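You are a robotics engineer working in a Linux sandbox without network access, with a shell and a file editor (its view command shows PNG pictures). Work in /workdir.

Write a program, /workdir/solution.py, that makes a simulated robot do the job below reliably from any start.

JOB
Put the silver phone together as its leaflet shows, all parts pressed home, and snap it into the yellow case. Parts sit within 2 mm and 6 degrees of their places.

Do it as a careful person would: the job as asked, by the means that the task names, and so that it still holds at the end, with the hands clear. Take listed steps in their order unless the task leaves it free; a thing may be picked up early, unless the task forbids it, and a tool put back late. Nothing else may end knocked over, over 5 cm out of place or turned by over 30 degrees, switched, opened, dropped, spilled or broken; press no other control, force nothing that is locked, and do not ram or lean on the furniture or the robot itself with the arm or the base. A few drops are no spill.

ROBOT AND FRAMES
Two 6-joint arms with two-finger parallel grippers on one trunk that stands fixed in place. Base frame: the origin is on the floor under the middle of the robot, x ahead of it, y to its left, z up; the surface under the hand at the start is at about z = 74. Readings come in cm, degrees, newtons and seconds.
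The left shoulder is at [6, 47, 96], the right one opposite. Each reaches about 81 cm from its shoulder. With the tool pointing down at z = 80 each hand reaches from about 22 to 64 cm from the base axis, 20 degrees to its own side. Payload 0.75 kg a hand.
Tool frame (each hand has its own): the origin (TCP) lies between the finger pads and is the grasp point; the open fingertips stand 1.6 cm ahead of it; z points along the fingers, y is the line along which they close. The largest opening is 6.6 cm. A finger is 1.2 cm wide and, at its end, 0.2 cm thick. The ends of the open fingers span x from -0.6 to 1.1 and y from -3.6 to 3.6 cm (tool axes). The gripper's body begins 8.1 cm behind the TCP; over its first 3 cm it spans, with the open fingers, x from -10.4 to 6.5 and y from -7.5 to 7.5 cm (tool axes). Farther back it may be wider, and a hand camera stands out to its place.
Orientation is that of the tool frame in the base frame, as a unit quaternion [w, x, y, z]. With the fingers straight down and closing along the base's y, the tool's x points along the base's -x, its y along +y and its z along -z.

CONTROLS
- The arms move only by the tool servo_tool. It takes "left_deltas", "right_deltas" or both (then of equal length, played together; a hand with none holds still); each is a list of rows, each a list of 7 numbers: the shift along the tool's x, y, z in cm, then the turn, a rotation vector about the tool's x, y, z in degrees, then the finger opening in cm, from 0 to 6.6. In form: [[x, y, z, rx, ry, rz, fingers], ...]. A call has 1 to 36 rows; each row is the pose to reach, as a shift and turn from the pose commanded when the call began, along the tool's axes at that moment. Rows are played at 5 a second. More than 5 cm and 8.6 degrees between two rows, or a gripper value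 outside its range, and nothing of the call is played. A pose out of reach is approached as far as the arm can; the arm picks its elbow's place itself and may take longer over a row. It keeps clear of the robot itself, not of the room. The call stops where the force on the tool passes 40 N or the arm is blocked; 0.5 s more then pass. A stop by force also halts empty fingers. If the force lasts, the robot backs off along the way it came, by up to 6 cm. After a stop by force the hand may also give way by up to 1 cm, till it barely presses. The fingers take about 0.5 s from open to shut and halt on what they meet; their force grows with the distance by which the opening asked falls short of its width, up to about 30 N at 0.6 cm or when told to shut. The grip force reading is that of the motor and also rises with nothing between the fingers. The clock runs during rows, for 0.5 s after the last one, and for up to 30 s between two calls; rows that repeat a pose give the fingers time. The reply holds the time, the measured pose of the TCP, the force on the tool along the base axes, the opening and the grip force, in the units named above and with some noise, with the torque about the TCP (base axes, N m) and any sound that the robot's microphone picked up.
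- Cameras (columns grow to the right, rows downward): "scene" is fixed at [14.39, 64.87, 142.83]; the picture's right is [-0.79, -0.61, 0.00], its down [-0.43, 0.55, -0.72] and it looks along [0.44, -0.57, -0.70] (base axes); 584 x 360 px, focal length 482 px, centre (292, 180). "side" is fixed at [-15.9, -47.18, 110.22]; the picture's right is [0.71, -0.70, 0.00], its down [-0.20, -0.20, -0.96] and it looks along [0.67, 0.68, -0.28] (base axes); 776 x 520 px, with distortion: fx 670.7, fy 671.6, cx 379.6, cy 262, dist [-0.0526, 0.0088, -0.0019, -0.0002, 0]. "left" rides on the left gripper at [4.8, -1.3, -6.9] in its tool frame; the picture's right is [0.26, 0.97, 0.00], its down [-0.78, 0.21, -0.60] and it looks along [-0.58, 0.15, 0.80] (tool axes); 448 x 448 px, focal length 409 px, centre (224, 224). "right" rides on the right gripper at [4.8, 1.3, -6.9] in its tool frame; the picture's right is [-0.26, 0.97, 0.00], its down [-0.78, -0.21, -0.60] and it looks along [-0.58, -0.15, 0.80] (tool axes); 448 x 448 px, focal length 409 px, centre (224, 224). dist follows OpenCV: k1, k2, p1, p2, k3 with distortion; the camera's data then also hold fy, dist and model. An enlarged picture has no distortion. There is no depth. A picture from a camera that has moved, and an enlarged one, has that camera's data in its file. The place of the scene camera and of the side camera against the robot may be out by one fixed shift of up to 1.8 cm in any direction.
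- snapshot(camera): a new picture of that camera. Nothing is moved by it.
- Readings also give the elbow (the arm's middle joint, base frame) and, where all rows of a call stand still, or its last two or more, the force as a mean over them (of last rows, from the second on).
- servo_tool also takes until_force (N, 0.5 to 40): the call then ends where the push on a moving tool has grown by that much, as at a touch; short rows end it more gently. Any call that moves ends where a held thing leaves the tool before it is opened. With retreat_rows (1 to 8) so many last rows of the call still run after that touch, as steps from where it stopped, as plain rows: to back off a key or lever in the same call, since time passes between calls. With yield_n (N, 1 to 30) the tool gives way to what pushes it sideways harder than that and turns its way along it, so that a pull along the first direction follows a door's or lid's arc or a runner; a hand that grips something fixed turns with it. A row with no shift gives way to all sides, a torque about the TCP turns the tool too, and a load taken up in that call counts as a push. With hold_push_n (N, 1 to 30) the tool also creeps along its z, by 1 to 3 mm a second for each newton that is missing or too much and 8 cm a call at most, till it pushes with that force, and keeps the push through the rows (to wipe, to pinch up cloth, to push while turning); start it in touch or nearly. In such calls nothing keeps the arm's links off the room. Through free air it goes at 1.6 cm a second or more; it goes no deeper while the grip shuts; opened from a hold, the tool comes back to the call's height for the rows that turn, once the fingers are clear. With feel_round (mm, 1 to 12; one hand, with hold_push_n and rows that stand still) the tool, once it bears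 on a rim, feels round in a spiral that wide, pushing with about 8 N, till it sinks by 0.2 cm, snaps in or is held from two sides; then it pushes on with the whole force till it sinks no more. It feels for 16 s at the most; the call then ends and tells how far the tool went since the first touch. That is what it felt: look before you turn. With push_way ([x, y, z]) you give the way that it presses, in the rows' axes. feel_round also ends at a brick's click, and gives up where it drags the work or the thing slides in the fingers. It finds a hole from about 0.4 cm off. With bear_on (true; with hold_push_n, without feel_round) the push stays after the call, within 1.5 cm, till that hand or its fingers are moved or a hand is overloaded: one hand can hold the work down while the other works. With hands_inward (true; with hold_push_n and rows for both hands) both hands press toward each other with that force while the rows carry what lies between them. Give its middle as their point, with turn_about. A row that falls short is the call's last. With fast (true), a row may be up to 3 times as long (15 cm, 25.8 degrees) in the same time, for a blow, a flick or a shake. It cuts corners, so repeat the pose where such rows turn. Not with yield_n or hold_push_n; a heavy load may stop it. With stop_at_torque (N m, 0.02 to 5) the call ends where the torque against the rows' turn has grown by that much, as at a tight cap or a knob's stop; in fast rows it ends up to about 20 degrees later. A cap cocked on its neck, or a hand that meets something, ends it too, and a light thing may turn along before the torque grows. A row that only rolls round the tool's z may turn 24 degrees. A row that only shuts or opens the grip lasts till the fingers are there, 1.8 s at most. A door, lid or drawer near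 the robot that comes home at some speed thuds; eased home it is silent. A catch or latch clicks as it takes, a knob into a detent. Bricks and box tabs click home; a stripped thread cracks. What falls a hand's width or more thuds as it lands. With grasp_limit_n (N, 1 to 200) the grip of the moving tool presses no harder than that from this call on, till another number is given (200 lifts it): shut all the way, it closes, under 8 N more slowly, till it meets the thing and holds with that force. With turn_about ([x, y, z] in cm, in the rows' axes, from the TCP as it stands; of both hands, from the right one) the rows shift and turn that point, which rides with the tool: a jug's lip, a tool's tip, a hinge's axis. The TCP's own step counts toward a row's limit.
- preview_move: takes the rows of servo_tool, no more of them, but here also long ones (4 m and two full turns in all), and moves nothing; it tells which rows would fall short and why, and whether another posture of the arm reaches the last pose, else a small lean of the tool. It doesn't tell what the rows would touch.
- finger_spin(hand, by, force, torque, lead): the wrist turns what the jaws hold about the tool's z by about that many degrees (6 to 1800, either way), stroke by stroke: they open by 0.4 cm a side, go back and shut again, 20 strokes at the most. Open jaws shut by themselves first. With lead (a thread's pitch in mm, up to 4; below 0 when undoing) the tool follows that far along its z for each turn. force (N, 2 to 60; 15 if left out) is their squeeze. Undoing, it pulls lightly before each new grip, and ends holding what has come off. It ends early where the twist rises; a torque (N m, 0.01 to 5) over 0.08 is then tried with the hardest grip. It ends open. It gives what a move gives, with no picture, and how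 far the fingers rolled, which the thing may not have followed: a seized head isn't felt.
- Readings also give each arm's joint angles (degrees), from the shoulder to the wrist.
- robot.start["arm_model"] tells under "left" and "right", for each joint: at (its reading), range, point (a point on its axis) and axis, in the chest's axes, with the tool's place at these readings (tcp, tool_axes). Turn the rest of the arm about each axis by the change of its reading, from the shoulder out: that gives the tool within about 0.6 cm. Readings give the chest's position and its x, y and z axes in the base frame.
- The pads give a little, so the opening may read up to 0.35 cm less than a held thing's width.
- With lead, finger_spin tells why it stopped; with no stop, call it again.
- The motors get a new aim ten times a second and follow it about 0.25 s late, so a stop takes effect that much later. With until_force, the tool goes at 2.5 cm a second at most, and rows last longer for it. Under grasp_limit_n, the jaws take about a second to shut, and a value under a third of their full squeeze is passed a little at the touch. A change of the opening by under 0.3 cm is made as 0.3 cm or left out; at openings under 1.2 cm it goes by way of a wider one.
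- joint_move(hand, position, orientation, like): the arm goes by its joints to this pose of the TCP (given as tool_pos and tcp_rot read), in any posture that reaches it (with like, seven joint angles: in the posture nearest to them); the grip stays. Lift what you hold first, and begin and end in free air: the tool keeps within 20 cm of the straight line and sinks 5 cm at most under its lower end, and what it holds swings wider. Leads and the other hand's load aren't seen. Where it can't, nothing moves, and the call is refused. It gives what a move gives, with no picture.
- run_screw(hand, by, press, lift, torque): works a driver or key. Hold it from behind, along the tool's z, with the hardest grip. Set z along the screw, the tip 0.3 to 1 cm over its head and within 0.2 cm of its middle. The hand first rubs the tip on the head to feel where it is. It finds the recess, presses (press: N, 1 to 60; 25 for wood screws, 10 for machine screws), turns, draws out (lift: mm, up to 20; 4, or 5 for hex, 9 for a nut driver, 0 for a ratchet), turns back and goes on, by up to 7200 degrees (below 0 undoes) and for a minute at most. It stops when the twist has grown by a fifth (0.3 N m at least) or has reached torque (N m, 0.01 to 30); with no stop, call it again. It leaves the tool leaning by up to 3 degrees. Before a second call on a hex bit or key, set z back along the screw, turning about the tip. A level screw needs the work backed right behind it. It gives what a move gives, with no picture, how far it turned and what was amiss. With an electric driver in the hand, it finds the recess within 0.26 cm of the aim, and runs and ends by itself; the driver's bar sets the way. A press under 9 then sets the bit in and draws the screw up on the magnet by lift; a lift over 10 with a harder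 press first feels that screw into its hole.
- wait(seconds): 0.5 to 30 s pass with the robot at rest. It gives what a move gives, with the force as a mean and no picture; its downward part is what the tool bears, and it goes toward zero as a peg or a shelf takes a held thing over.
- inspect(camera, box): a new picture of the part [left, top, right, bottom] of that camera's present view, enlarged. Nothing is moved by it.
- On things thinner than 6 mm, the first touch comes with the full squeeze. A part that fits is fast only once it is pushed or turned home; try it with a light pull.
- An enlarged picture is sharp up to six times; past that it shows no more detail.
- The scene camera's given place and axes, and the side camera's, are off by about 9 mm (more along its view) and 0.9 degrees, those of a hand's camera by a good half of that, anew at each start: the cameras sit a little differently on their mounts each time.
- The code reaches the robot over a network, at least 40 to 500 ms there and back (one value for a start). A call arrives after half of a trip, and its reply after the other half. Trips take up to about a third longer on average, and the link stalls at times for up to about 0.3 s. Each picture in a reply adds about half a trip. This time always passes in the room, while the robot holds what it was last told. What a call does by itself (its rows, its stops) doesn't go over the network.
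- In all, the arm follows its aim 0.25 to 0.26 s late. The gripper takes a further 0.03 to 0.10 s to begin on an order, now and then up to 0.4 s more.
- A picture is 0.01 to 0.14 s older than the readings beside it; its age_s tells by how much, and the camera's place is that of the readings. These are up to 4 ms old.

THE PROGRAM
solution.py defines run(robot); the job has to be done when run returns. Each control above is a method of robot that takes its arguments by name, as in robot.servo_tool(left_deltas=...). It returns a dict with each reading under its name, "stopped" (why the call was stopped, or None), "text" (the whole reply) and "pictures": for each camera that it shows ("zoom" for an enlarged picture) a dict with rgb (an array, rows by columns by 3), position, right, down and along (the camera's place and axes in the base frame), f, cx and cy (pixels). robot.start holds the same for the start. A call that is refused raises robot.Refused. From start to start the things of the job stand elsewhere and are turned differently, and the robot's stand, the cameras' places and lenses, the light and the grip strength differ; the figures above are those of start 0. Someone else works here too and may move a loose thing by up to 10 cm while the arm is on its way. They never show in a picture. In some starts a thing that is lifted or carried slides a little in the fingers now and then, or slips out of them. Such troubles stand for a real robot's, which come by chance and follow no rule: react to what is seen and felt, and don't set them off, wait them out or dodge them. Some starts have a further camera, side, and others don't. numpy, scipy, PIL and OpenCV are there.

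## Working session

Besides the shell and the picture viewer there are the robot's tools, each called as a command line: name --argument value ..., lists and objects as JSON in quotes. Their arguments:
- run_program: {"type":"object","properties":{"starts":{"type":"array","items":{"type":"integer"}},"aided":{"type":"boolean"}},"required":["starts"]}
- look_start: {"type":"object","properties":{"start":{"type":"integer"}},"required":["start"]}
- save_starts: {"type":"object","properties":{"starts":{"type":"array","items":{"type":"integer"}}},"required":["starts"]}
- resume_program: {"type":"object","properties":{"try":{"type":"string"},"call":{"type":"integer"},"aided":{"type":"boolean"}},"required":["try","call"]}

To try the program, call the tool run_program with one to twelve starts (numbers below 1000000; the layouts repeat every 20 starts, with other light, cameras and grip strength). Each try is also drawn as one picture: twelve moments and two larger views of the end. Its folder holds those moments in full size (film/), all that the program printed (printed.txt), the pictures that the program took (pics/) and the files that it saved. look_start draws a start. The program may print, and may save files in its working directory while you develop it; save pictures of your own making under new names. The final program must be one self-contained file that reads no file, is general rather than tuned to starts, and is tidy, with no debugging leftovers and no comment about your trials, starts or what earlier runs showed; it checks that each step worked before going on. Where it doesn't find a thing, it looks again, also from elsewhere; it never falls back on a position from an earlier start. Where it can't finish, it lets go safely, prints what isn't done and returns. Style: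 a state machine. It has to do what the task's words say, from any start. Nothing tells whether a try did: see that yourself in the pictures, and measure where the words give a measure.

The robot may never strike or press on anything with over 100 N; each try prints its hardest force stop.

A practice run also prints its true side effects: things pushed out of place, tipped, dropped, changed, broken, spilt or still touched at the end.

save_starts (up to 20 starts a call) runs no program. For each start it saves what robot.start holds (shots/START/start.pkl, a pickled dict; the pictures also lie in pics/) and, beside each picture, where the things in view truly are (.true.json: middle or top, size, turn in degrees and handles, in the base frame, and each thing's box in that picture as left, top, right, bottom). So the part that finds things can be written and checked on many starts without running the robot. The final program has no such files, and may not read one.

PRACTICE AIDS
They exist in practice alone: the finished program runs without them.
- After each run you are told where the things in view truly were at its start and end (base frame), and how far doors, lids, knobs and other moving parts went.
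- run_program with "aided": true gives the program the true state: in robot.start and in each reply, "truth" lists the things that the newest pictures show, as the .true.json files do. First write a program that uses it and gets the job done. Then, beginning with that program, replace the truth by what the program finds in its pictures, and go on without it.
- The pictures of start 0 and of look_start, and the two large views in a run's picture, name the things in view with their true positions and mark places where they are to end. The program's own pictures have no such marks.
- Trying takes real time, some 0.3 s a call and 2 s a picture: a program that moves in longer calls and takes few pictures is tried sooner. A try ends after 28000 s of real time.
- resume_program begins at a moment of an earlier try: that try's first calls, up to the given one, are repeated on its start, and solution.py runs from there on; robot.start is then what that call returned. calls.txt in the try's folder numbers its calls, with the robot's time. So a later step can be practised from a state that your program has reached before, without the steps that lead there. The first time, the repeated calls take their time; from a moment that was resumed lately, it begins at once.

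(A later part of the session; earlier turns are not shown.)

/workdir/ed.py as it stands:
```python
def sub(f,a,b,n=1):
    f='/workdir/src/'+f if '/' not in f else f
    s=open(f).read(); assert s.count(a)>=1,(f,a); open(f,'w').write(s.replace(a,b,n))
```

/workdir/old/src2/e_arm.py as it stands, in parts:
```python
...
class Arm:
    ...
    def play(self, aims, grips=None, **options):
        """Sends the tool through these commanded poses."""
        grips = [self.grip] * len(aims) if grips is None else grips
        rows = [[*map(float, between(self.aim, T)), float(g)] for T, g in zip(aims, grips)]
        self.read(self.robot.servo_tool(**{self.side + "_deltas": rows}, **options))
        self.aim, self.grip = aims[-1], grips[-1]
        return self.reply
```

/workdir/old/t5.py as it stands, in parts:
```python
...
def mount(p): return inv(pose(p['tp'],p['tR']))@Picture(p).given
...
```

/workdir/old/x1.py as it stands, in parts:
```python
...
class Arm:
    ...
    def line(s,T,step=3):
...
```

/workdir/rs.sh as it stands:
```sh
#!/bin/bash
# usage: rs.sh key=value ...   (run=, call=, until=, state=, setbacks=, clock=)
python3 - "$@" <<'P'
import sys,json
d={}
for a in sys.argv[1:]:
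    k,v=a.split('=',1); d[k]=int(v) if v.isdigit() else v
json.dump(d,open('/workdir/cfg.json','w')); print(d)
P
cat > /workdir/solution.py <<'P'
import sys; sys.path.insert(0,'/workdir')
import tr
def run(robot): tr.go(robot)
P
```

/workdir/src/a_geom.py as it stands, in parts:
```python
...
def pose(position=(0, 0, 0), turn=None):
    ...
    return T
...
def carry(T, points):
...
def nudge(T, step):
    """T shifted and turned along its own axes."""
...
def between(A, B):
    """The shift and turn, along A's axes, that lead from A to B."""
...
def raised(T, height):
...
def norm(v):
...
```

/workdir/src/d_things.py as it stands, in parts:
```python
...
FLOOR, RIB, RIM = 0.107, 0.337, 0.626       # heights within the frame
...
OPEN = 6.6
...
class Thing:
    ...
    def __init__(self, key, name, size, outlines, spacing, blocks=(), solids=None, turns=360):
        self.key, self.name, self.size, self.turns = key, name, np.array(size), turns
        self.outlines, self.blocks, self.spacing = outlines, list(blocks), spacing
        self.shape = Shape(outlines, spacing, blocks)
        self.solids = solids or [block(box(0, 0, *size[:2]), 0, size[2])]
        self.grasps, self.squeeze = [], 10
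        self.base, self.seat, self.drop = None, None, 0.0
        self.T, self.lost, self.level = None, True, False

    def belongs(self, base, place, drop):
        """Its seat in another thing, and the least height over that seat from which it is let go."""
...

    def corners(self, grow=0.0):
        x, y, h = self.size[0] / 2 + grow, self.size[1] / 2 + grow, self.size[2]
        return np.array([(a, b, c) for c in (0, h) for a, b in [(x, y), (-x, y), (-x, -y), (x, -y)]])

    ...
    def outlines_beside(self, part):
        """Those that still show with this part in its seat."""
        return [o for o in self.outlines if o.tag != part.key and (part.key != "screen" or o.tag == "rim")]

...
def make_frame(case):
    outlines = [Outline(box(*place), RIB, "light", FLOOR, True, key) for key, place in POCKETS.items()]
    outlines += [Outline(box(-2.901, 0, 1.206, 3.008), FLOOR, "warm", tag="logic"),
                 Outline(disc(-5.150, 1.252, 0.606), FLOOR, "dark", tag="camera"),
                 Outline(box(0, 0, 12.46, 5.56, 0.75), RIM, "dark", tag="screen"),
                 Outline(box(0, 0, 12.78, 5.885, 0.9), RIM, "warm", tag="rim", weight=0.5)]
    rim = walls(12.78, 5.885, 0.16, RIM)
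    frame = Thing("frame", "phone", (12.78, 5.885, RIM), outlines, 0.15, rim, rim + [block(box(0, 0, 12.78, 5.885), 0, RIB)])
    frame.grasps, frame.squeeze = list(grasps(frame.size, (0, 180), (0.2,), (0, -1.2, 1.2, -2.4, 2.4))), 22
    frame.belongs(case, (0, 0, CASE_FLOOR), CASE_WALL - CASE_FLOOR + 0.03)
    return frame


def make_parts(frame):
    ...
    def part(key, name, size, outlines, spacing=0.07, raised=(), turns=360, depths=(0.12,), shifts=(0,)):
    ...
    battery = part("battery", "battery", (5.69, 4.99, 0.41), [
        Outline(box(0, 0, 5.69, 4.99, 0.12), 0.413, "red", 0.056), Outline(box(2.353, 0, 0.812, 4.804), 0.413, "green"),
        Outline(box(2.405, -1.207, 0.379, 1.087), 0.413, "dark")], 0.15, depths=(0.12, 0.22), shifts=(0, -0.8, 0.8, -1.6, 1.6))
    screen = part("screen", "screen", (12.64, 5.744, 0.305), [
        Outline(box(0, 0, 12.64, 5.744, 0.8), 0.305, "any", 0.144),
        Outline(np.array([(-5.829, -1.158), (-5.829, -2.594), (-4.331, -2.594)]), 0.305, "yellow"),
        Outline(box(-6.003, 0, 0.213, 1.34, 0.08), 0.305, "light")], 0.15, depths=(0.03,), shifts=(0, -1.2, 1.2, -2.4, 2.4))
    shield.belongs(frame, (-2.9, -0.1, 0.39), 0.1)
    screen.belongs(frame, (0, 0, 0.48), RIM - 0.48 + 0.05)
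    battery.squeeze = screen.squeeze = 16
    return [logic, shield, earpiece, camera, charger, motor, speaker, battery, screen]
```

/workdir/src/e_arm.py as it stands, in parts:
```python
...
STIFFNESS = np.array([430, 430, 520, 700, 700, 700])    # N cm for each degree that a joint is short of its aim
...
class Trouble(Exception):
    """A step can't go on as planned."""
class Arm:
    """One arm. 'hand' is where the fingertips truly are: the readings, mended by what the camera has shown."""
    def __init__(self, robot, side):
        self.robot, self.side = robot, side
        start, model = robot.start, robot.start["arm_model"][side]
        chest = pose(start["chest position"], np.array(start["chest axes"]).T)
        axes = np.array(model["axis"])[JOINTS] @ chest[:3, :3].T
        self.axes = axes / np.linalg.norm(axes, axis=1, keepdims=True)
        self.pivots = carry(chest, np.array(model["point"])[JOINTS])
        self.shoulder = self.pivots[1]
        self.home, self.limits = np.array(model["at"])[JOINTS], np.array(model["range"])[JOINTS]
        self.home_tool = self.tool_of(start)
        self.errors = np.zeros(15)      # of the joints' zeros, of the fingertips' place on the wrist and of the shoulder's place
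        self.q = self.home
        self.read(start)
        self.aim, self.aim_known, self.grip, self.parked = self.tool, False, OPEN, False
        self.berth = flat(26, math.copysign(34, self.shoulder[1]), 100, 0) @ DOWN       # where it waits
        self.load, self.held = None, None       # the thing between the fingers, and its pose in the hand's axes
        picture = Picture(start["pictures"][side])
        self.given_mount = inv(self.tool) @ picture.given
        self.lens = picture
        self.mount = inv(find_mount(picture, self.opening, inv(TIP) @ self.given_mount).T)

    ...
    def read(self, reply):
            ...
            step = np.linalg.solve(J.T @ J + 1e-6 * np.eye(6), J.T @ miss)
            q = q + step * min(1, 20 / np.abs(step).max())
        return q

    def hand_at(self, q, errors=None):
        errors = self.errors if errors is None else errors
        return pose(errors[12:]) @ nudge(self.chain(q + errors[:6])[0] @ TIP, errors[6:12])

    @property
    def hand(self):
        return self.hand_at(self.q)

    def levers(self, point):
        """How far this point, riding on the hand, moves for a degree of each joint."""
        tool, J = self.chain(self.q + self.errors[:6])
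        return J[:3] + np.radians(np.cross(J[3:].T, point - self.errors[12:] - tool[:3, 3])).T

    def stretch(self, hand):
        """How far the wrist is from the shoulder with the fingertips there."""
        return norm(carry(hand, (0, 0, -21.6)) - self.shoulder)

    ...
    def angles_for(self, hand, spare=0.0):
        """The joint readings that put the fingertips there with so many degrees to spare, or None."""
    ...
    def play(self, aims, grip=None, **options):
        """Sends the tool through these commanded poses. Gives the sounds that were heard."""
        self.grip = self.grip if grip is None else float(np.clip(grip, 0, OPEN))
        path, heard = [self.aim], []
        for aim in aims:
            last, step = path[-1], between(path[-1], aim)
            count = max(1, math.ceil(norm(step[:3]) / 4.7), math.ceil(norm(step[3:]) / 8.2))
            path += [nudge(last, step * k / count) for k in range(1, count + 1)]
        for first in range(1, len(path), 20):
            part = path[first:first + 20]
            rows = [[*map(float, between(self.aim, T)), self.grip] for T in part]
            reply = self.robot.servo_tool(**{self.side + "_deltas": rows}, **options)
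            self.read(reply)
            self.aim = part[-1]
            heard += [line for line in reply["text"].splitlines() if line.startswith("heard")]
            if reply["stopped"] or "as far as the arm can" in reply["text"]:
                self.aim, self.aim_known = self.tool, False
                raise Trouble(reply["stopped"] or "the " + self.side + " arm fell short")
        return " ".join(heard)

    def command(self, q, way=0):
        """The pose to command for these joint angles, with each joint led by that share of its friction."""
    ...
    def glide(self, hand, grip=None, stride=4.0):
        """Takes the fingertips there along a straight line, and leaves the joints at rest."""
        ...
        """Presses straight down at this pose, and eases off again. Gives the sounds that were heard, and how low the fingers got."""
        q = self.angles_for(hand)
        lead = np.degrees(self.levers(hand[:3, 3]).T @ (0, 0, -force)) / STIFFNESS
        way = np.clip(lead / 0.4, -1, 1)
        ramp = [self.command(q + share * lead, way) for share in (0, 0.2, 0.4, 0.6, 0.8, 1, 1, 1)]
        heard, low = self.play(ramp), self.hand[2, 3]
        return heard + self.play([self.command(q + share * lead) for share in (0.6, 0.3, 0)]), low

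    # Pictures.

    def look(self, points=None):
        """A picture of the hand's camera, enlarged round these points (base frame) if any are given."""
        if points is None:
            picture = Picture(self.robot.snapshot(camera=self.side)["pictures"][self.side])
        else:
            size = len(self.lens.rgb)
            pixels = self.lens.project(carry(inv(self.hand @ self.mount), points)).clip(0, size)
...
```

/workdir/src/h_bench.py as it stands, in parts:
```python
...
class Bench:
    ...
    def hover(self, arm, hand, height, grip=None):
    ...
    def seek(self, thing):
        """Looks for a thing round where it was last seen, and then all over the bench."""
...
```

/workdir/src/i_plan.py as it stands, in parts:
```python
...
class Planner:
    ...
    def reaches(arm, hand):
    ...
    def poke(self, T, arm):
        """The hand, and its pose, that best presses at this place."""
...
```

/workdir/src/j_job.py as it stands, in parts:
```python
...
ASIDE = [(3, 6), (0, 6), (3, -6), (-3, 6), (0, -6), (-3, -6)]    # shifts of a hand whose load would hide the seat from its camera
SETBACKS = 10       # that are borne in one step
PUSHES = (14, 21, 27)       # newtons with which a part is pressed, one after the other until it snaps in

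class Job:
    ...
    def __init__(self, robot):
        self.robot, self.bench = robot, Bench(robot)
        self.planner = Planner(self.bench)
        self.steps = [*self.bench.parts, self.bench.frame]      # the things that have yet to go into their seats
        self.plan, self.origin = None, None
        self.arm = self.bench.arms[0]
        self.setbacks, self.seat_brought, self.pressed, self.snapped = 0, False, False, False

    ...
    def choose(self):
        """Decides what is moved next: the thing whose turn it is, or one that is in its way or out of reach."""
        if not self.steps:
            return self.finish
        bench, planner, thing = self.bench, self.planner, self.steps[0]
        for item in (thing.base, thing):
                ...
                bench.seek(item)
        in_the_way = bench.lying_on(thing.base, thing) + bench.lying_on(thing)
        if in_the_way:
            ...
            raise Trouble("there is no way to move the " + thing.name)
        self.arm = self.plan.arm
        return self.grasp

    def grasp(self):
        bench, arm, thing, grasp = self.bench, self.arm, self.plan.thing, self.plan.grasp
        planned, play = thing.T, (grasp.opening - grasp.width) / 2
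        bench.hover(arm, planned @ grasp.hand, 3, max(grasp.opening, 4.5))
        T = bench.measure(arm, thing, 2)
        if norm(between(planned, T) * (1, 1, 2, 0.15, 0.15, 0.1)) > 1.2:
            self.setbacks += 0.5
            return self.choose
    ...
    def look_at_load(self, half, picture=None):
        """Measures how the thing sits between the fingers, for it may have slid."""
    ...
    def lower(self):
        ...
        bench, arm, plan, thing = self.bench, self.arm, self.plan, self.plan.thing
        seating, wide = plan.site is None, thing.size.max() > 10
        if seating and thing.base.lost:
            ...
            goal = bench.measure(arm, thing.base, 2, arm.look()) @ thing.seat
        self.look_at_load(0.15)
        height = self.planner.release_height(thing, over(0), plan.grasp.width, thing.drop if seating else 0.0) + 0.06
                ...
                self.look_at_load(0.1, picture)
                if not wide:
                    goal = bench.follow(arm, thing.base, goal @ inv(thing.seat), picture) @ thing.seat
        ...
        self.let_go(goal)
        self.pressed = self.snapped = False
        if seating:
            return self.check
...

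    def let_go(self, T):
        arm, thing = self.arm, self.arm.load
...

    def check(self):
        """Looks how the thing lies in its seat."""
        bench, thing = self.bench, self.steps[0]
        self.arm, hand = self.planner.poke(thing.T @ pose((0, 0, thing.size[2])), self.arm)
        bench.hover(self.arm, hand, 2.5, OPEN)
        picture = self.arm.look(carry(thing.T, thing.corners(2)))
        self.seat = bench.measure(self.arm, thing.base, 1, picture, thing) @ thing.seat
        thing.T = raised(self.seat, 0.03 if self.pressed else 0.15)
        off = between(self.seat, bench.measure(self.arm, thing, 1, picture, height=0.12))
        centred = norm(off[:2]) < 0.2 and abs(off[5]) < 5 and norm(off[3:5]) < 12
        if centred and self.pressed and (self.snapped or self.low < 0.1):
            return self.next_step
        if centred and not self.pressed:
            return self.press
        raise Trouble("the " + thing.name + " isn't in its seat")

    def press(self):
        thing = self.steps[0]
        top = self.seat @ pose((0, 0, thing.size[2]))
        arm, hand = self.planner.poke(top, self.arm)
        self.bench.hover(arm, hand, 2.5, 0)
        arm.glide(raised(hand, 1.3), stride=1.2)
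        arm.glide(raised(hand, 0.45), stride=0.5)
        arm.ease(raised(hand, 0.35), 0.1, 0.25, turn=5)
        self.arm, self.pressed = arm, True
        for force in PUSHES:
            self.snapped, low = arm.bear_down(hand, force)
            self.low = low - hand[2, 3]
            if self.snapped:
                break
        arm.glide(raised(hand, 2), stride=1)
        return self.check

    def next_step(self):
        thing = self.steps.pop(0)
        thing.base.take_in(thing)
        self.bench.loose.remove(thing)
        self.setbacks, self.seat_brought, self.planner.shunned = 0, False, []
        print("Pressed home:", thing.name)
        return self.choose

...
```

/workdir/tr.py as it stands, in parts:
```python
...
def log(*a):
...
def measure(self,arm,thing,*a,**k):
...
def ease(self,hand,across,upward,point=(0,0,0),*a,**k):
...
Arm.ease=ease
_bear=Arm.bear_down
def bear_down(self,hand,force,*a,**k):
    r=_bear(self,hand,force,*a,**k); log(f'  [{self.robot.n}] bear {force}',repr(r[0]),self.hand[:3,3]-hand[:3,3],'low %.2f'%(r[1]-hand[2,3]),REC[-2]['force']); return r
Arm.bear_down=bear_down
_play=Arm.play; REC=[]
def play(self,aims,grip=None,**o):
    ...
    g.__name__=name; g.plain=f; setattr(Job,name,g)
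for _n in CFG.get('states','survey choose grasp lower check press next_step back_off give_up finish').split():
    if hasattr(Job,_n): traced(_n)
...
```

resume_program --try "037_start5" --call 347 --aided true

```text
start 5: the program ran to its end; ended at 653 s after 142 calls; force stops 0; side effects: none; picture: runs/038_start5/film.png
truly, at the start (base frame, cm): yellow phone case middle [56.6, -5.9, 74.4], turned -89.0 degrees; earpiece speaker middle [46.4, 24.8, 75.5], turned -7.0 degrees; square loudspeaker middle [48.2, -24.3, 75.5], turned -120.0 degrees; vibration motor middle [46.5, -29.5, 75.5], turned -28.0 degrees; silver phone frame middle [43.5, -5.2, 74.3], turned -110.0 degrees; green logic board middle [53.1, 13.4, 75.4], turned -97.0 degrees; steel shield lid middle [55.2, 18.7, 75.4], turned -83.0 degrees; camera module middle [55.4, 23.7, 75.5], turned -106.0 degrees; blue charging board middle [50.0, -19.1, 75.5], turned -100.0 degrees; slim red battery middle [36.1, 11.1, 74.2], turned -158.0 degrees; black touch screen middle [56.3, -26.9, 75.4], turned -111.0 degrees; square parts board middle [53.0, -25.8, 74.6], turned -108.0 degrees; square parts board middle [49.9, 18.9, 74.6], turned -97.0 degrees
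truly, at the end (base frame, cm): yellow phone case middle [43.0, -15.0, 74.4], turned -110.0 degrees; square loudspeaker middle [42.6, -20.4, 74.6], turned 70.0 degrees; vibration motor middle [39.5, -19.3, 74.6], turned -111.0 degrees; silver phone frame middle [43.0, -15.0, 74.6], turned -110.0 degrees; green logic board middle [44.0, -12.3, 74.5], turned -110.0 degrees; steel shield lid middle [43.9, -12.2, 74.8], turned -111.0 degrees; blue charging board middle [41.0, -19.8, 74.6], turned -112.0 degrees; slim red battery middle [42.5, -16.2, 74.6], turned -110.0 degrees; black touch screen middle [43.0, -15.0, 75.0], turned -111.0 degrees; square parts board middle [53.0, -25.8, 74.6], turned -108.0 degrees; green lead middle [40.9, 45.5, 74.2]; square parts board middle [49.9, 18.9, 74.6], turned -97.0 degrees; smartphone leaflet middle [78.3, -10.4, 87.3], turned -96.0 degrees
Pressed home: loudspeaker
Pressed home: battery
Pressed home: screen
[489] check frame: Setback: the phone isn't in its seat
stopped by cfg
calls 489 pics 36 clock 652
```

```bash
cd /workdir && cut -c1-210 runs/038_start5/log.txt | grep -v "ease 0"
```

```text
[347] t=466 PRESS speaker
  [352] bear 14 '' [-0.07 -0.05  0.13] low 0.08 [-2.5 -2.7 19.1]
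  [354] bear 21 '' [-0.06 -0.06  0.02] low 0.04 [ 3.4  2.8 26.2]
  [356] bear 27 '' [-0.1  -0.12  0.04] low 0.04 [ 7.8  8.8 34.8]
[357] t=483 CHECK speaker
  [359] see frame s0.88 v0.28 (36.93,-0.65,74.04) yaw -70.5 tilt 0.3 moved [-0.02 -0.01  0.02 -0.07  0.27  0.01] true [36.7, -0.6] z[74.0, 74.6] yaw -71.0 tilt 0
  [359] see speaker s0.77 v1.00 (40.13,-5.08,74.06) yaw -70.7 tilt 3.9 moved [ 0.06  0.01 -0.09 -0.16 -4.14 -0.17] true [39.9, -5.0] z[74.1, 74.5] yaw 110.0 tilt 0
[359] t=484 NEXT_STEP speaker
[359] t=484 CHOOSE battery
  plan battery left turn 0 at [0.   0.   0.18] lean -12 cost 1.91 seat cpu 0.1
[359] t=484 GRASP battery
  [363] see battery s1.00 v0.97 (36.48,10.95,74.03) yaw -158.4 tilt 0.0 moved [-0.18 -0.08  0.04  0.06 -0.05 -0.13] true [36.1, 11.1] z[74.0, 74.4] yaw -158.0 tilt 0
  [365] see battery s0.99 v1.00 (36.45,10.96,73.97) yaw -158.4 tilt 0.0 moved [-0.02 -0.03 -0.03  0.07 -0.12  0.  ] true [36.1, 11.1] z[74.0, 74.4] yaw -158.0 tilt 0
  [367] ease 1 calls [ 0.04 -0.05  0.05 -0.2 ] -> [-0.03  0.01  0.04  0.15] 0.05299408097255309
  [368] follow battery s0.98 v1.00 [-0.02  0.    0.03  0.   -0.02 -0.  ]
  [373] held s0.99 v0.88 moved [-0.   -0.01 -0.01  0.03 -0.18  0.09] opening 4.93 (36.53,10.99,77.49) yaw -158.7 tilt 0.2 true [36.2, 11.0] z[77.5, 77.9] yaw -159.0 tilt 0
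[373] t=506 LOWER battery
  [375] see frame s0.95 v0.18 (36.92,-0.65,74.02) yaw -70.5 tilt 0.2 moved [-0.01 -0.01  0.   -0.19 -0.07 -0.06] true [36.7, -0.6] z[74.0, 74.6] yaw -71.0 tilt 0
  [376] held s0.99 v0.89 moved [ 0.    0.   -0.01  0.03  0.04 -0.02] opening 4.93 (37.31,-1.92,77.67) yaw -70.5 tilt 0.1 true [37.1, -1.9] z[77.6, 78.1] yaw -71.0 tilt 0
  [379] held s0.94 v0.88 moved [-0.01 -0.    0.01  0.04 -0.03  0.02] opening 4.93 (37.27,-1.66,74.67) yaw -70.5 tilt 0.3 true [37.0, -1.6] z[74.6, 75.1] yaw -71.0 tilt 1
  [379] follow frame s0.90 v0.40 [ 0.01  0.01  0.01 -0.05  0.04  0.06]
  [382] ease 3 calls [ 0.1  -0.21  0.08 -0.05] -> [-0.03 -0.03 -0.01 -0.38] 0.15096996050068867
  [383] held s0.99 v0.88 moved [ 0.01 -0.   -0.01  0.01 -0.05  0.01] opening 4.93 (37.40,-1.86,74.75) yaw -70.8 tilt 0.4 true [37.1, -1.8] z[74.7, 75.2] yaw -71.0 tilt 0
  [383] follow frame s0.90 v0.39 [-0.03  0.01 -0.02  0.05 -0.02 -0.04]
[385] t=521 CHECK battery
  [389] see frame s0.88 v0.57 (36.91,-0.67,74.04) yaw -70.6 tilt 0.1 moved [ 0.02 -0.02  0.02  0.01  0.13 -0.12] true [36.7, -0.6] z[74.0, 74.6] yaw -71.0 tilt 0
  [389] see battery s0.96 v0.97 (37.35,-1.90,74.29) yaw -70.2 tilt 1.3 moved [ 0.01  0.01 -0.   -1.17 -0.64  0.39] true [37.1, -1.8] z[74.2, 74.6] yaw -70.0 tilt 0
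[389] t=529 PRESS battery
  [393] heard: snap
  [394] bear 14 'heard: snap' [-0.02 -0.05  0.16] low -0.01 [ 5.   7.7 20.8]
[395] t=539 CHECK battery
  [397] see frame s0.89 v0.56 (36.92,-0.65,74.02) yaw -70.6 tilt 0.1 moved [-0.01  0.    0.    0.08  0.01 -0.02] true [36.7, -0.6] z[74.0, 74.6] yaw -71.0 tilt 0
  [397] see battery s0.95 v0.99 (37.37,-1.87,74.14) yaw -70.3 tilt 1.5 moved [ 0.    0.03 -0.02 -1.37 -0.63  0.31] true [37.1, -1.8] z[74.1, 74.5] yaw -70.0 tilt 0
[397] t=540 NEXT_STEP battery
[397] t=540 CHOOSE screen
  plan screen right turn 180 at [0.   0.   0.09] lean -12 cost 1.04 seat cpu 0.0
[397] t=540 GRASP screen
  [399] see screen s0.98 v0.73 (56.66,-27.00,75.25) yaw -111.0 tilt 0.4 moved [ 0.04 -0.01 -0.05 -0.39  0.16  0.23] true [56.3, -26.9] z[75.3, 75.6] yaw -111.0 tilt 0
  [401] see screen s0.94 v0.76 (56.65,-27.04,75.24) yaw -110.9 tilt 0.6 moved [ 0.06  0.01 -0.05 -0.51  0.22  0.11] true [56.3, -26.9] z[75.3, 75.6] yaw -111.0 tilt 0
  [406] ease 4 calls [ 0.04 -0.05 -0.15 -0.1 ] -> [-0.03 -0.02 -0.04  0.09] 0.1203867535521681
  [407] follow screen s0.92 v0.76 [-0.01 -0.01  0.03 -0.1   0.04  0.03]
  [412] held s0.96 v0.68 moved [-0.   -0.01 -0.04  0.26 -0.33 -0.01] opening 5.71 (56.45,-27.25,77.56) yaw -110.6 tilt 1.1 true [56.1, -27.2] z[77.5, 78.0] yaw -111.0 tilt 1
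[412] t=559 LOWER screen
  [414] see frame s0.88 v0.18 (36.91,-0.65,74.05) yaw -70.1 tilt 0.4 moved [-0.01 -0.02  0.02 -0.37  0.14  0.49] true [36.7, -0.6] z[74.0, 74.6] yaw -71.0 tilt 0
  [415] see frame s0.83 v0.19 (36.88,-0.71,74.10) yaw -70.5 tilt 0.2 moved [ 0.03 -0.06  0.07 -0.2  -0.06 -0.24] true [36.7, -0.6] z[74.0, 74.6] yaw -71.0 tilt 0
  [417] held s0.93 v0.69 moved [-0.01  0.   -0.    0.   -0.03 -0.04] opening 5.71 (36.82,-0.84,77.71) yaw -70.4 tilt 0.6 true [36.5, -0.7] z[77.7, 78.0] yaw -71.0 tilt 0
  [420] held s0.97 v0.69 moved [-0.02  0.   -0.01  0.02 -0.07 -0.04] opening 5.71 (36.85,-0.77,74.95) yaw -70.6 tilt 0.4 true [36.6, -0.7] z[74.9, 75.2] yaw -71.0 tilt 0
  [423] ease 3 calls [ 0.02  0.06 -0.12 -0.08] -> [-0.   -0.   -0.05 -0.06] 0.0
[425] t=575 CHECK screen
  [428] see frame s0.91 v0.68 (36.89,-0.65,74.19) yaw -70.5 tilt 0.2 moved [-0.03  0.    0.16  0.15  0.2  -0.1 ] true [36.6, -0.7] z[74.0, 74.6] yaw -70.0 tilt 0
  [428] see screen s1.00 v0.74 (36.92,-0.73,74.73) yaw -70.6 tilt 0.3 moved [ 0.08 -0.   -0.09 -0.39 -0.31 -0.06] true [36.6, -0.6] z[74.7, 75.0] yaw -71.0 tilt 0
[428] t=578 PRESS screen
  [432] ease 1 calls [ 0.03  0.23  0.04 -0.05] -> [-0.07 -0.04  0.07  0.01] 0.06921687989303393
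  [433] heard: snap
  [434] bear 14 'heard: snap' [-0.03 -0.11  0.04] low -0.14 [ 5.   9.  19.4]
[435] t=589 CHECK screen
  [437] see frame s0.90 v0.68 (36.85,-0.70,74.07) yaw -70.5 tilt 0.3 moved [ 0.05 -0.06  0.04  0.13  0.31  0.04] true [36.6, -0.7] z[74.0, 74.6] yaw -70.0 tilt 0
  [437] see screen s1.00 v0.74 (36.87,-0.76,74.59) yaw -70.6 tilt 0.3 moved [ 0.06 -0.    0.02 -0.29 -0.49 -0.14] true [36.6, -0.7] z[74.6, 74.8] yaw -71.0 tilt 0
[437] t=590 NEXT_STEP screen
[437] t=590 CHOOSE frame
  plan case right turn 90 at [ 6.55 -0.    0.52] lean -24 cost 1.89 site (43.22,-14.88,74.00) yaw -108.9 tilt 0.0 cpu 0.3
[437] t=590 GRASP frame
  [439] see case s1.00 v0.24 (57.04,-5.99,73.78) yaw -89.1 tilt 0.2 moved [ 0.06  0.15 -0.27  2.39 -0.46 -0.15] true [56.6, -5.9] z[74.0, 74.9] yaw -89.0 tilt 0
  [441] see case s1.00 v0.16 (56.74,-5.96,74.01) yaw -89.1 tilt 0.1 moved [-0.01 -0.06  0.01  0.02  0.08  0.12] true [56.6, -5.9] z[74.0, 74.9] yaw -89.0 tilt 0
  [445] ease 3 calls [0.19 0.22 0.19 0.03] -> [ 0.04  0.07  0.01 -0.07] 0.1853430146443884
  [446] follow case s0.78 v0.15 [-0.01 -0.    0.    0.03 -0.   -0.04]
  [451] held s0.85 v0.10 moved [-0.02  0.02 -0.04 -1.39  0.39  0.52] opening 0.14 (56.60,-6.11,77.31) yaw -88.6 tilt 2.0 true [56.4, -6.1] z[77.1, 78.3] yaw -89.0 tilt 1
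[451] t=608 LOWER frame
  [453] held s0.80 v0.10 moved [-0.   -0.01 -0.01 -0.15 -0.04  0.11] opening 0.14 (43.22,-14.87,77.22) yaw -108.9 tilt 0.2 true [43.0, -14.9] z[77.0, 78.2] yaw -110.0 tilt 2
  [460] see case s1.00 v0.23 (43.26,-14.98,73.99) yaw -109.8 tilt 0.3 moved [ 0.09  0.07 -0.01  0.28  0.2  -0.85] true [43.0, -14.9] z[74.0, 74.9] yaw -110.0 tilt 0
[460] t=620 CHOOSE frame
  plan frame right turn 0 at [0.  0.  0.2] lean 0 cost 0.68 seat cpu 0.0
[460] t=620 GRASP frame
  [462] see frame s0.87 v0.59 (36.89,-0.67,74.11) yaw -70.6 tilt 0.1 moved [ 0.01  0.02  0.08  0.07  0.03 -0.04] true [36.6, -0.7] z[74.0, 74.6] yaw -70.0 tilt 0
  [464] see frame s0.84 v0.61 (36.88,-0.68,74.09) yaw -70.6 tilt 0.1 moved [ 0.01 -0.01  0.05  0.08  0.14  0.01] true [36.6, -0.7] z[74.0, 74.6] yaw -70.0 tilt 0
  [466] ease 1 calls [0.01 0.14 0.12 0.  ] -> [ 0.05  0.09 -0.02 -0.06] 0.11965596612114382
  [467] follow frame s0.83 v0.62 [-0.   -0.    0.03 -0.06  0.03  0.02]
  [472] held s0.84 v0.53 moved [-0.04  0.   -0.04 -0.45  0.11 -0.11] opening 5.81 (36.77,-0.83,77.30) yaw -70.5 tilt 0.5 true [36.5, -0.8] z[77.2, 77.9] yaw -70.0 tilt 0
[472] t=633 LOWER frame
  [474] see case s1.00 v0.13 (43.33,-15.01,73.96) yaw -110.2 tilt 0.1 moved [-0.    0.09 -0.04 -0.06 -0.04 -0.28] true [43.0, -14.9] z[74.0, 74.9] yaw -110.0 tilt 0
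  [475] see case s0.97 v0.14 (43.34,-15.00,73.96) yaw -110.1 tilt 0.1 moved [-0.   -0.   -0.03 -0.05 -0.04 -0.06] true [43.0, -14.9] z[74.0, 74.9] yaw -110.0 tilt 0
  [477] held s0.87 v0.54 moved [-0.    0.    0.01  0.15  0.07 -0.02] opening 5.81 (43.22,-14.98,77.48) yaw -110.3 tilt 0.1 true [42.9, -14.9] z[77.4, 78.1] yaw -110.0 tilt 0
  [480] held s0.79 v0.53 moved [-0.    0.    0.   -0.03 -0.11 -0.02] opening 5.81 (43.35,-15.13,74.92) yaw -109.8 tilt 0.4 true [43.0, -15.1] z[74.8, 75.5] yaw -110.0 tilt 1
  [485] ease 5 calls [-0.01  0.12 -0.01  0.26] -> [-0.03  0.02 -0.01 -0.16] 0.04235656569466073
[487] t=651 CHECK frame
  [489] see case s1.00 v0.68 (43.31,-15.12,73.92) yaw -110.0 tilt 0.1 moved [ 0.12  0.   -0.07  0.   -0.14  0.07] true [43.0, -15.0] z[74.0, 74.9] yaw -110.0 tilt 0
  [489] see frame s0.60 v0.58 (43.25,-14.61,74.31) yaw -108.1 tilt 5.5 moved [-0.46 -0.23  0.09  2.6  -4.75  1.92] true [43.0, -15.0] z[74.3, 74.9] yaw -110.0 tilt 0
  TROUBLE the phone isn't in its seat
```

```bash
cd /workdir && python3 vs.py 038_start5 0412_lower_screen 0435_check_screen 0472_lower_frame check_frame
```

```text
(no output)
```

View /workdir/v/a.jpg

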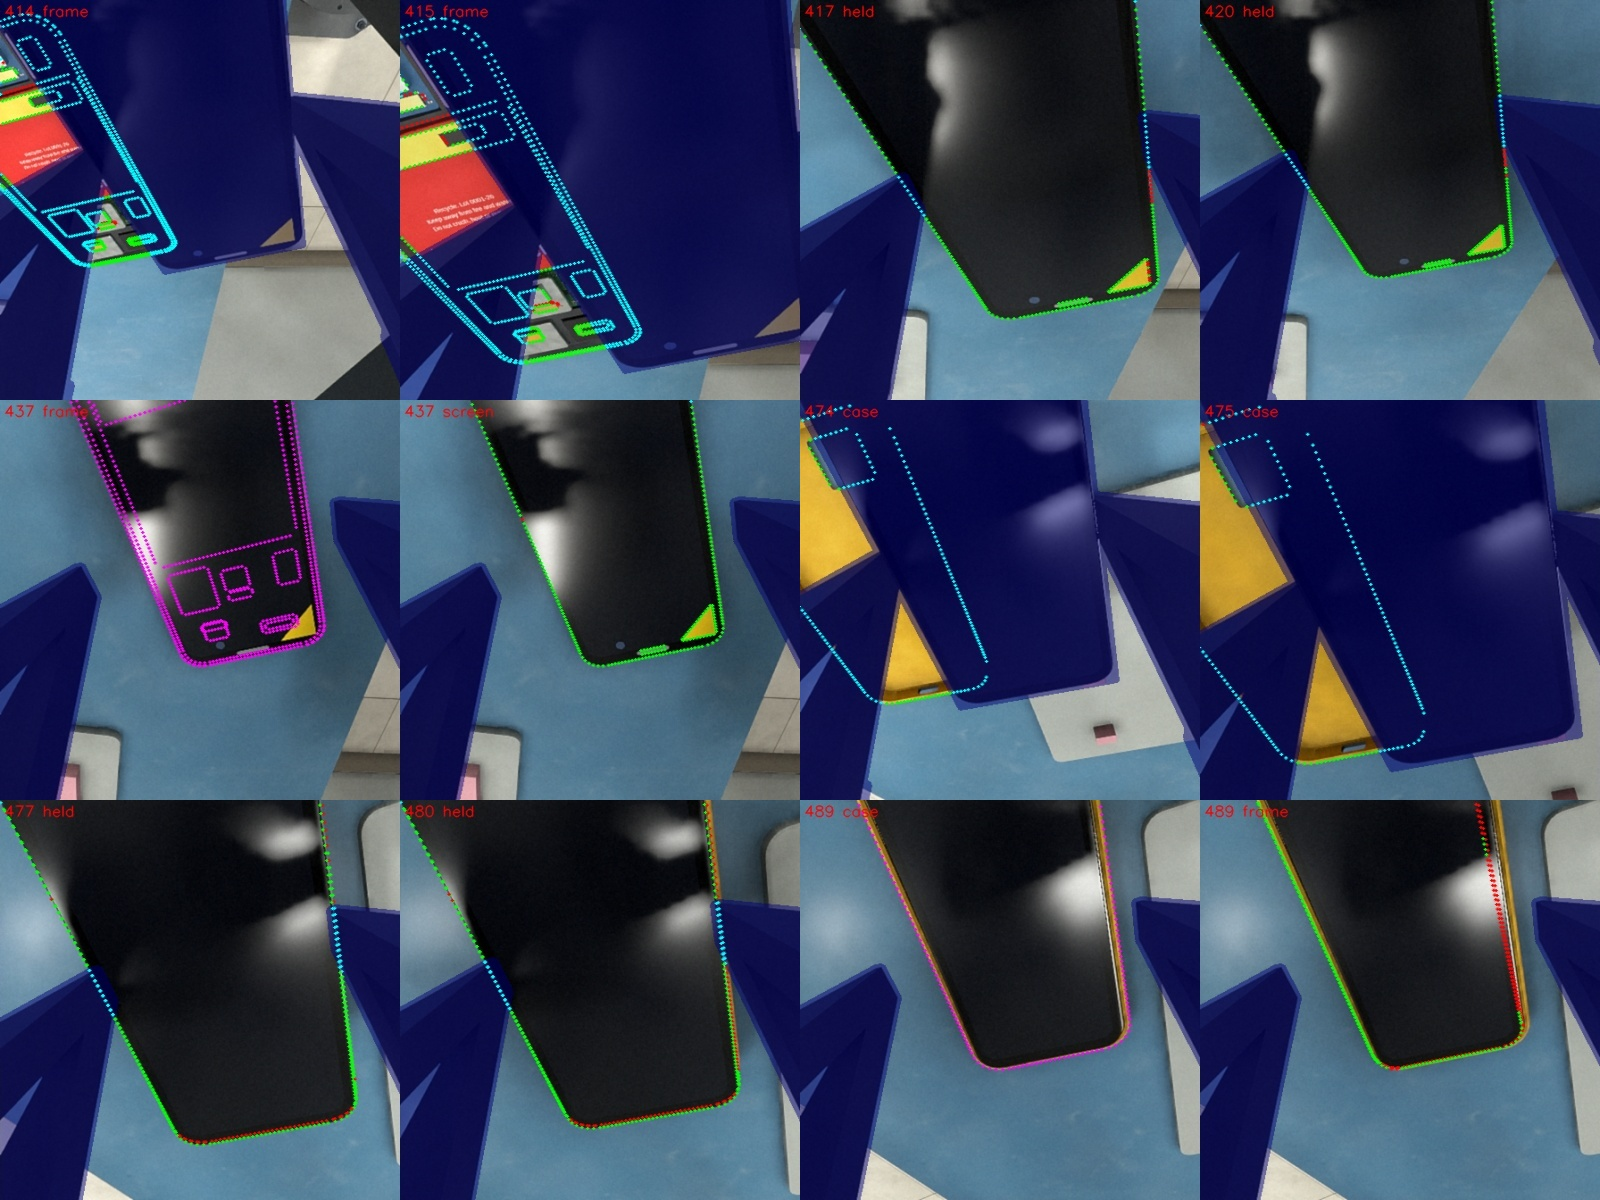

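```bash
cd /workdir && python3 - <<'P'
from ed import sub
f='d_things.py'
sub(f,"        self.grasps, self.squeeze = [], 10\n","        self.grasps, self.squeeze, self.snaps = [], 10, True\n")
sub(f,"""        return [o for o in self.outlines if o.tag != part.key and (part.key != "screen" or o.tag == "rim")]""",
"""        return [o for o in self.outlines if part.key not in (o.tag, "screen")]""")
sub(f,"""RIM, "dark", tag="screen"),""","""RIM, "dark"),""")
sub(f,"""RIM, "warm", tag="rim", weight=0.5)""","""RIM, "warm", weight=0.5)""")
sub(f,"screen.belongs(frame, (0, 0, 0.48), RIM - 0.48 + 0.05)","screen.belongs(frame, (0, 0, 0.54), 0.17)")
sub(f,"    battery.squeeze = screen.squeeze = 16\n","    battery.squeeze = screen.squeeze = 16\n    earpiece.snaps = motor.snaps = speaker.snaps = False\n")
sub(f,"""    def corners(self, grow=0.0):""","""    @property
    def wide(self):
        return self.size.max() > 10

    def corners(self, grow=0.0):""")
f='e_arm.py'
sub(f,'''"""Sends the tool through these commanded poses. Gives the sounds that were heard."""''','''"""Sends the tool through these commanded poses."""''')
sub(f,"path, heard = [self.aim], []","path = [self.aim]")
sub(f,"""            heard += [line for line in reply["text"].splitlines() if line.startswith("heard")]
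""","""            self.snapped |= any(line.startswith("heard") and "snap" in line for line in reply["text"].splitlines())
""")
sub(f,"""        return " ".join(heard)
""","")
sub(f,"""        self.load, self.held = None, None  ""","""        self.snapped = False        # whether a snap was heard while this arm moved
        self.load, self.held = None, None  """)
s=open('src/e_arm.py').read()
a=s.index('    def bear_down'); b=s.index('    # Pictures.')
s=s[:a]+'''    def bear_down(self, course):
        """Presses straight down, with the fingertips at each of these poses and with each force in turn, and eases off again.

        Gives the height of the fingertips at the hardest push."""
        aims, last = [], self.q
        for hand, force in course:
            q = self.angles_for(hand)
            lead = np.degrees(self.levers(hand[:3, 3]).T @ (0, 0, -force)) / STIFFNESS
            aims.append(self.command(q + lead, np.clip((q + lead - last) / 0.4, -1, 1)))
        self.play(aims + aims[-1:] * 2)
        low = self.hand[2, 3]
        self.play([self.command(q + share * lead) for share in (0.6, 0.3, 0)])
        return low

'''+s[b:]
s=s.replace("""        aims, last = [], self.q
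        for hand, force in course:""","""        aims = []
        for hand, force in course:""").replace("(q + lead - last) / 0.4","(q + lead - self.q) / 0.4")
open('src/e_arm.py','w').write(s)

s=open('src/j_job.py').read()
a=s.index('    def check(self'); b=s.index('    def next_step')
s=s[:a]+'''    def check(self):
        """Looks how the thing lies in its seat."""
        bench, thing = self.bench, self.steps[0]
        self.arm, hand = self.planner.poke(thing.T @ pose((0, 0, thing.size[2])), self.arm)
        bench.hover(self.arm, hand, 2.5, OPEN)
        picture = self.arm.look(carry(thing.T, thing.corners(2)))
        seen = thing.base.outlines_beside(thing)
        self.seat = (bench.measure(self.arm, thing.base, 1, picture, thing) if seen else thing.base.T) @ thing.seat
        thing.T = raised(self.seat, 0.03 if self.pressings else 0.15)
        self.off = between(self.seat, bench.measure(self.arm, thing, 1, picture, height=0.12))
        centred = norm(self.off[:2]) < 0.2 and abs(self.off[5]) < 5
        snapped = any(arm.snapped for arm in bench.arms)
        if self.pressings and (snapped and norm(self.off[:2]) < 0.4 or centred and self.flush and (not thing.snaps or self.pressings == PRESSINGS)):
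            return self.next_step
        if self.can_be_pressed(thing):
            return self.press
        raise Trouble("the " + thing.name + " isn't in its seat")

    def can_be_pressed(self, thing):
        off = between(thing.base.T @ thing.seat, thing.T)
        return self.pressings < PRESSINGS and norm(off[:2]) < 0.8 and off[2] < 0.6 and norm(off[3:5]) < 20 and abs(off[5]) < 12

    def press(self):
        """Presses the thing home. If it lies beside its seat, it is first slid in under a light push."""
        thing, off = self.steps[0], self.off * (1, 1, 0, 0, 0, 1)
        self.pressings += 1
        self.flush = True
        for along in (0, -4, 4) if thing.wide else (0,):
            spot = pose((along, 0, thing.size[2]))
            arm, hand = self.planner.poke(self.seat @ spot, self.arm)
            at = lambda share: nudge(self.seat, share * off) @ inv(self.seat) @ hand
            astray = along == 0 and (norm(off[:2]) > 0.12 or self.pressings > 1)
            self.bench.hover(arm, at(astray), 2.5, 0)
            arm.glide(raised(at(astray), 1.3), stride=1.2)
            arm.glide(raised(at(astray), 0.45), stride=0.5)
            arm.ease(raised(at(astray), 0.35), 0.1, 0.25, turn=5)
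            self.arm, arm.snapped, snapped = arm, False, arm.snapped
            if astray:
                beyond = -min(2, 0.15 / (norm(off[:2]) + 1e-3))
                arm.bear_down([(at(share), force) for share, force in [(1, 0), (1, 4), *[(t, 5) for t in np.linspace(1, beyond, 7)], (0, 5)]])
            for force in PUSHES:
                low = arm.bear_down([(hand, share * (force + self.pressings)) for share in np.linspace(0, 1, 6)])
                if arm.snapped:
                    break
            arm.snapped |= snapped
            self.flush &= low < hand[2, 3] + 0.11
            arm.glide(raised(hand, 2), stride=1)
        return self.check

'''+s[b:]
open('src/j_job.py','w').write(s)
f='j_job.py'
sub(f,"PUSHES = (14, 21, 27)     ","PRESSINGS = 3       # before a thing that won't go home is taken out again\nPUSHES = (13, 20, 26)     ")
sub(f,"self.setbacks, self.seat_brought, self.pressed, self.snapped = 0, False, False, False","self.setbacks, self.seat_brought, self.pressings, self.flush = 0, False, 0, False\n        self.seat, self.off = None, None        # the present step's seat as last seen, and how the thing lies in it")
sub(f,"""        in_the_way = bench""","""        if self.can_be_pressed(thing):
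            return self.check
        in_the_way = bench""")
sub(f,"""        self.arm = self.plan.arm
        return self.grasp
""","""        self.arm = self.plan.arm
        return self.size_up if self.plan.site is None and thing.wide else self.grasp

    def size_up(self):
        \"\"\"Measures a seat that the thing will hide from the camera, with the hand as it will be held there.\"\"\"
        thing, planned = self.plan.thing, self.plan.goal
        self.bench.hover(self.arm, planned @ self.plan.grasp.hand, 3, OPEN)
        self.seat = self.bench.measure(self.arm, thing.base, 2) @ thing.seat
        return self.grasp if norm(between(planned, self.seat)[:2]) < 1 else self.choose
""")
s=open('src/j_job.py').read()
a=s.index('        seating, wide = plan.site'); b=s.index('        self.look_at_load(0.15)')
s=s[:a]+'''        seating = plan.site is None
        if seating and thing.base.lost:
            bench.seek(thing.base)
        goal = plan.goal
        over = lambda height: raised(goal, height) @ inv(arm.held)
        if seating and thing.wide:
            goal = self.seat = self.peek_at_seat(over(0))
        bench.hover(arm, over(0), 3)
        if seating and not thing.wide:
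            goal = bench.measure(arm, thing.base, 2, arm.look()) @ thing.seat
'''+s[b:]
s=s.replace("                if not wide:","                if not thing.wide:")
s=s.replace("""        self.pressed = self.snapped = False
""","""        self.pressings = 0
""")
s=s.replace("""    def let_go(self, T):""",'''    def peek_at_seat(self, hand):
        """Looks past a wide load to see whether its seat is still where it was."""
        bench, arm, thing = self.bench, self.arm, self.plan.thing
        shifts = [carry(hand, (x, y * np.sign(arm.mount[1, 3]), 0)) - hand[:3, 3] for x, y in ASIDE]
        views = [pose(shift * (1, 1, 0)) @ hand for shift in shifts]
        bench.hover(arm, next((view for view in views if self.planner.reaches(arm, view)), views[0]), 3)
        seat = bench.measure(arm, thing.base, 2, arm.look()) @ thing.seat
        return self.seat if norm(between(self.seat, seat) * (1, 1, 0, 0, 0, 0.15)) < 0.3 else seat

    def let_go(self, T):''')
s=s.replace("""        self.setbacks, self.seat_brought, self.planner.shunned = 0, False, []
""","""        self.setbacks, self.seat_brought, self.pressings, self.planner.shunned = 0, False, 0, []
        for arm in self.bench.arms:
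            arm.snapped = False
""")
open('src/j_job.py','w').write(s)
s=open('tr.py').read()
a=s.index('_bear=Arm.bear_down'); b=s.index('Arm.bear_down=bear_down')
s=s[:a]+'''_bear=Arm.bear_down
def bear_down(self,course):
    r=_bear(self,course); hand,force=course[-1]; log(f'  [{self.robot.n}] bear {force}',self.hand[:3,3]-hand[:3,3],'low %.2f'%(r-hand[2,3]),REC[-2]['force']); return r
'''+s[b:]
s=s.replace("survey choose grasp","survey choose size_up grasp")
open('tr.py','w').write(s)
P
cat > patch.py <<'E'
for a in job.bench.arms:
    if not hasattr(a,'snapped'): a.snapped=False
for k,v in dict(pressings=0,flush=False,seat=None,off=None).items():
    if not hasattr(job,k): setattr(job,k,v)
for t in job.bench.parts+[job.bench.frame]:
    if not hasattr(t,'snaps'): t.snaps=True
job.bench.parts[-1].belongs(job.bench.frame,(0,0,0.54),0.17)
E
./rs.sh run=038_start5 call=397 setbacks=1 clock=1200
```

```text
{'run': '038_start5', 'call': 397, 'setbacks': 1, 'clock': 1200}
```

resume_program --try "038_start5" --call 397 --aided true

```text
start 5: the program ran to its end; ended at 771 s after 156 calls; force stops 0; side effects: none; picture: runs/039_start5/film.png
truly, at the start (base frame, cm): yellow phone case middle [56.6, -5.9, 74.4], turned -89.0 degrees; earpiece speaker middle [46.4, 24.8, 75.5], turned -7.0 degrees; square loudspeaker middle [48.2, -24.3, 75.5], turned -120.0 degrees; vibration motor middle [46.5, -29.5, 75.5], turned -28.0 degrees; silver phone frame middle [43.5, -5.2, 74.3], turned -110.0 degrees; green logic board middle [53.1, 13.4, 75.4], turned -97.0 degrees; steel shield lid middle [55.2, 18.7, 75.4], turned -83.0 degrees; camera module middle [55.4, 23.7, 75.5], turned -106.0 degrees; blue charging board middle [50.0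, -19.1, 75.5], turned -100.0 degrees; slim red battery middle [36.1, 11.1, 74.2], turned -158.0 degrees; black touch screen middle [56.3, -26.9, 75.4], turned -111.0 degrees; square parts board middle [53.0, -25.8, 74.6], turned -108.0 degrees; square parts board middle [49.9, 18.9, 74.6], turned -97.0 degrees
truly, at the end (base frame, cm): yellow phone case middle [43.0, -15.0, 74.4], turned -110.0 degrees; earpiece speaker middle [43.6, -9.7, 74.4], turned -110.0 degrees; square loudspeaker middle [42.7, -20.4, 74.5], turned 71.0 degrees; vibration motor middle [39.6, -19.3, 74.4], turned -110.0 degrees; silver phone frame middle [43.0, -15.0, 74.5], turned -110.0 degrees; green logic board middle [44.0, -12.3, 74.4], turned -109.0 degrees; steel shield lid middle [43.9, -12.2, 74.6], turned -110.0 degrees; camera module middle [45.9, -10.6, 74.5], turned -110.0 degrees; blue charging board middle [41.0, -19.8, 74.5], turned -111.0 degrees; slim red battery middle [42.6, -16.2, 74.5], turned -109.0 degrees; black touch screen middle [43.0, -15.0, 74.9], turned -109.0 degrees; green lead middle [40.9, 45.5, 74.2]; green plug middle [52.2, 42.1, 74.5], turned -90.0 degrees; square parts board middle [49.9, 18.9, 74.6], turned -97.0 degrees; square parts board middle [53.0, -25.8, 74.6], turned -108.0 degrees; green plug middle [52.2, 48.9, 74.5], turned -90.0 degrees
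Pressed home: battery
Pressed home: screen
Pressed home: phone
The phone is put together and sits in its case.
calls 553 pics 26 clock 771
```

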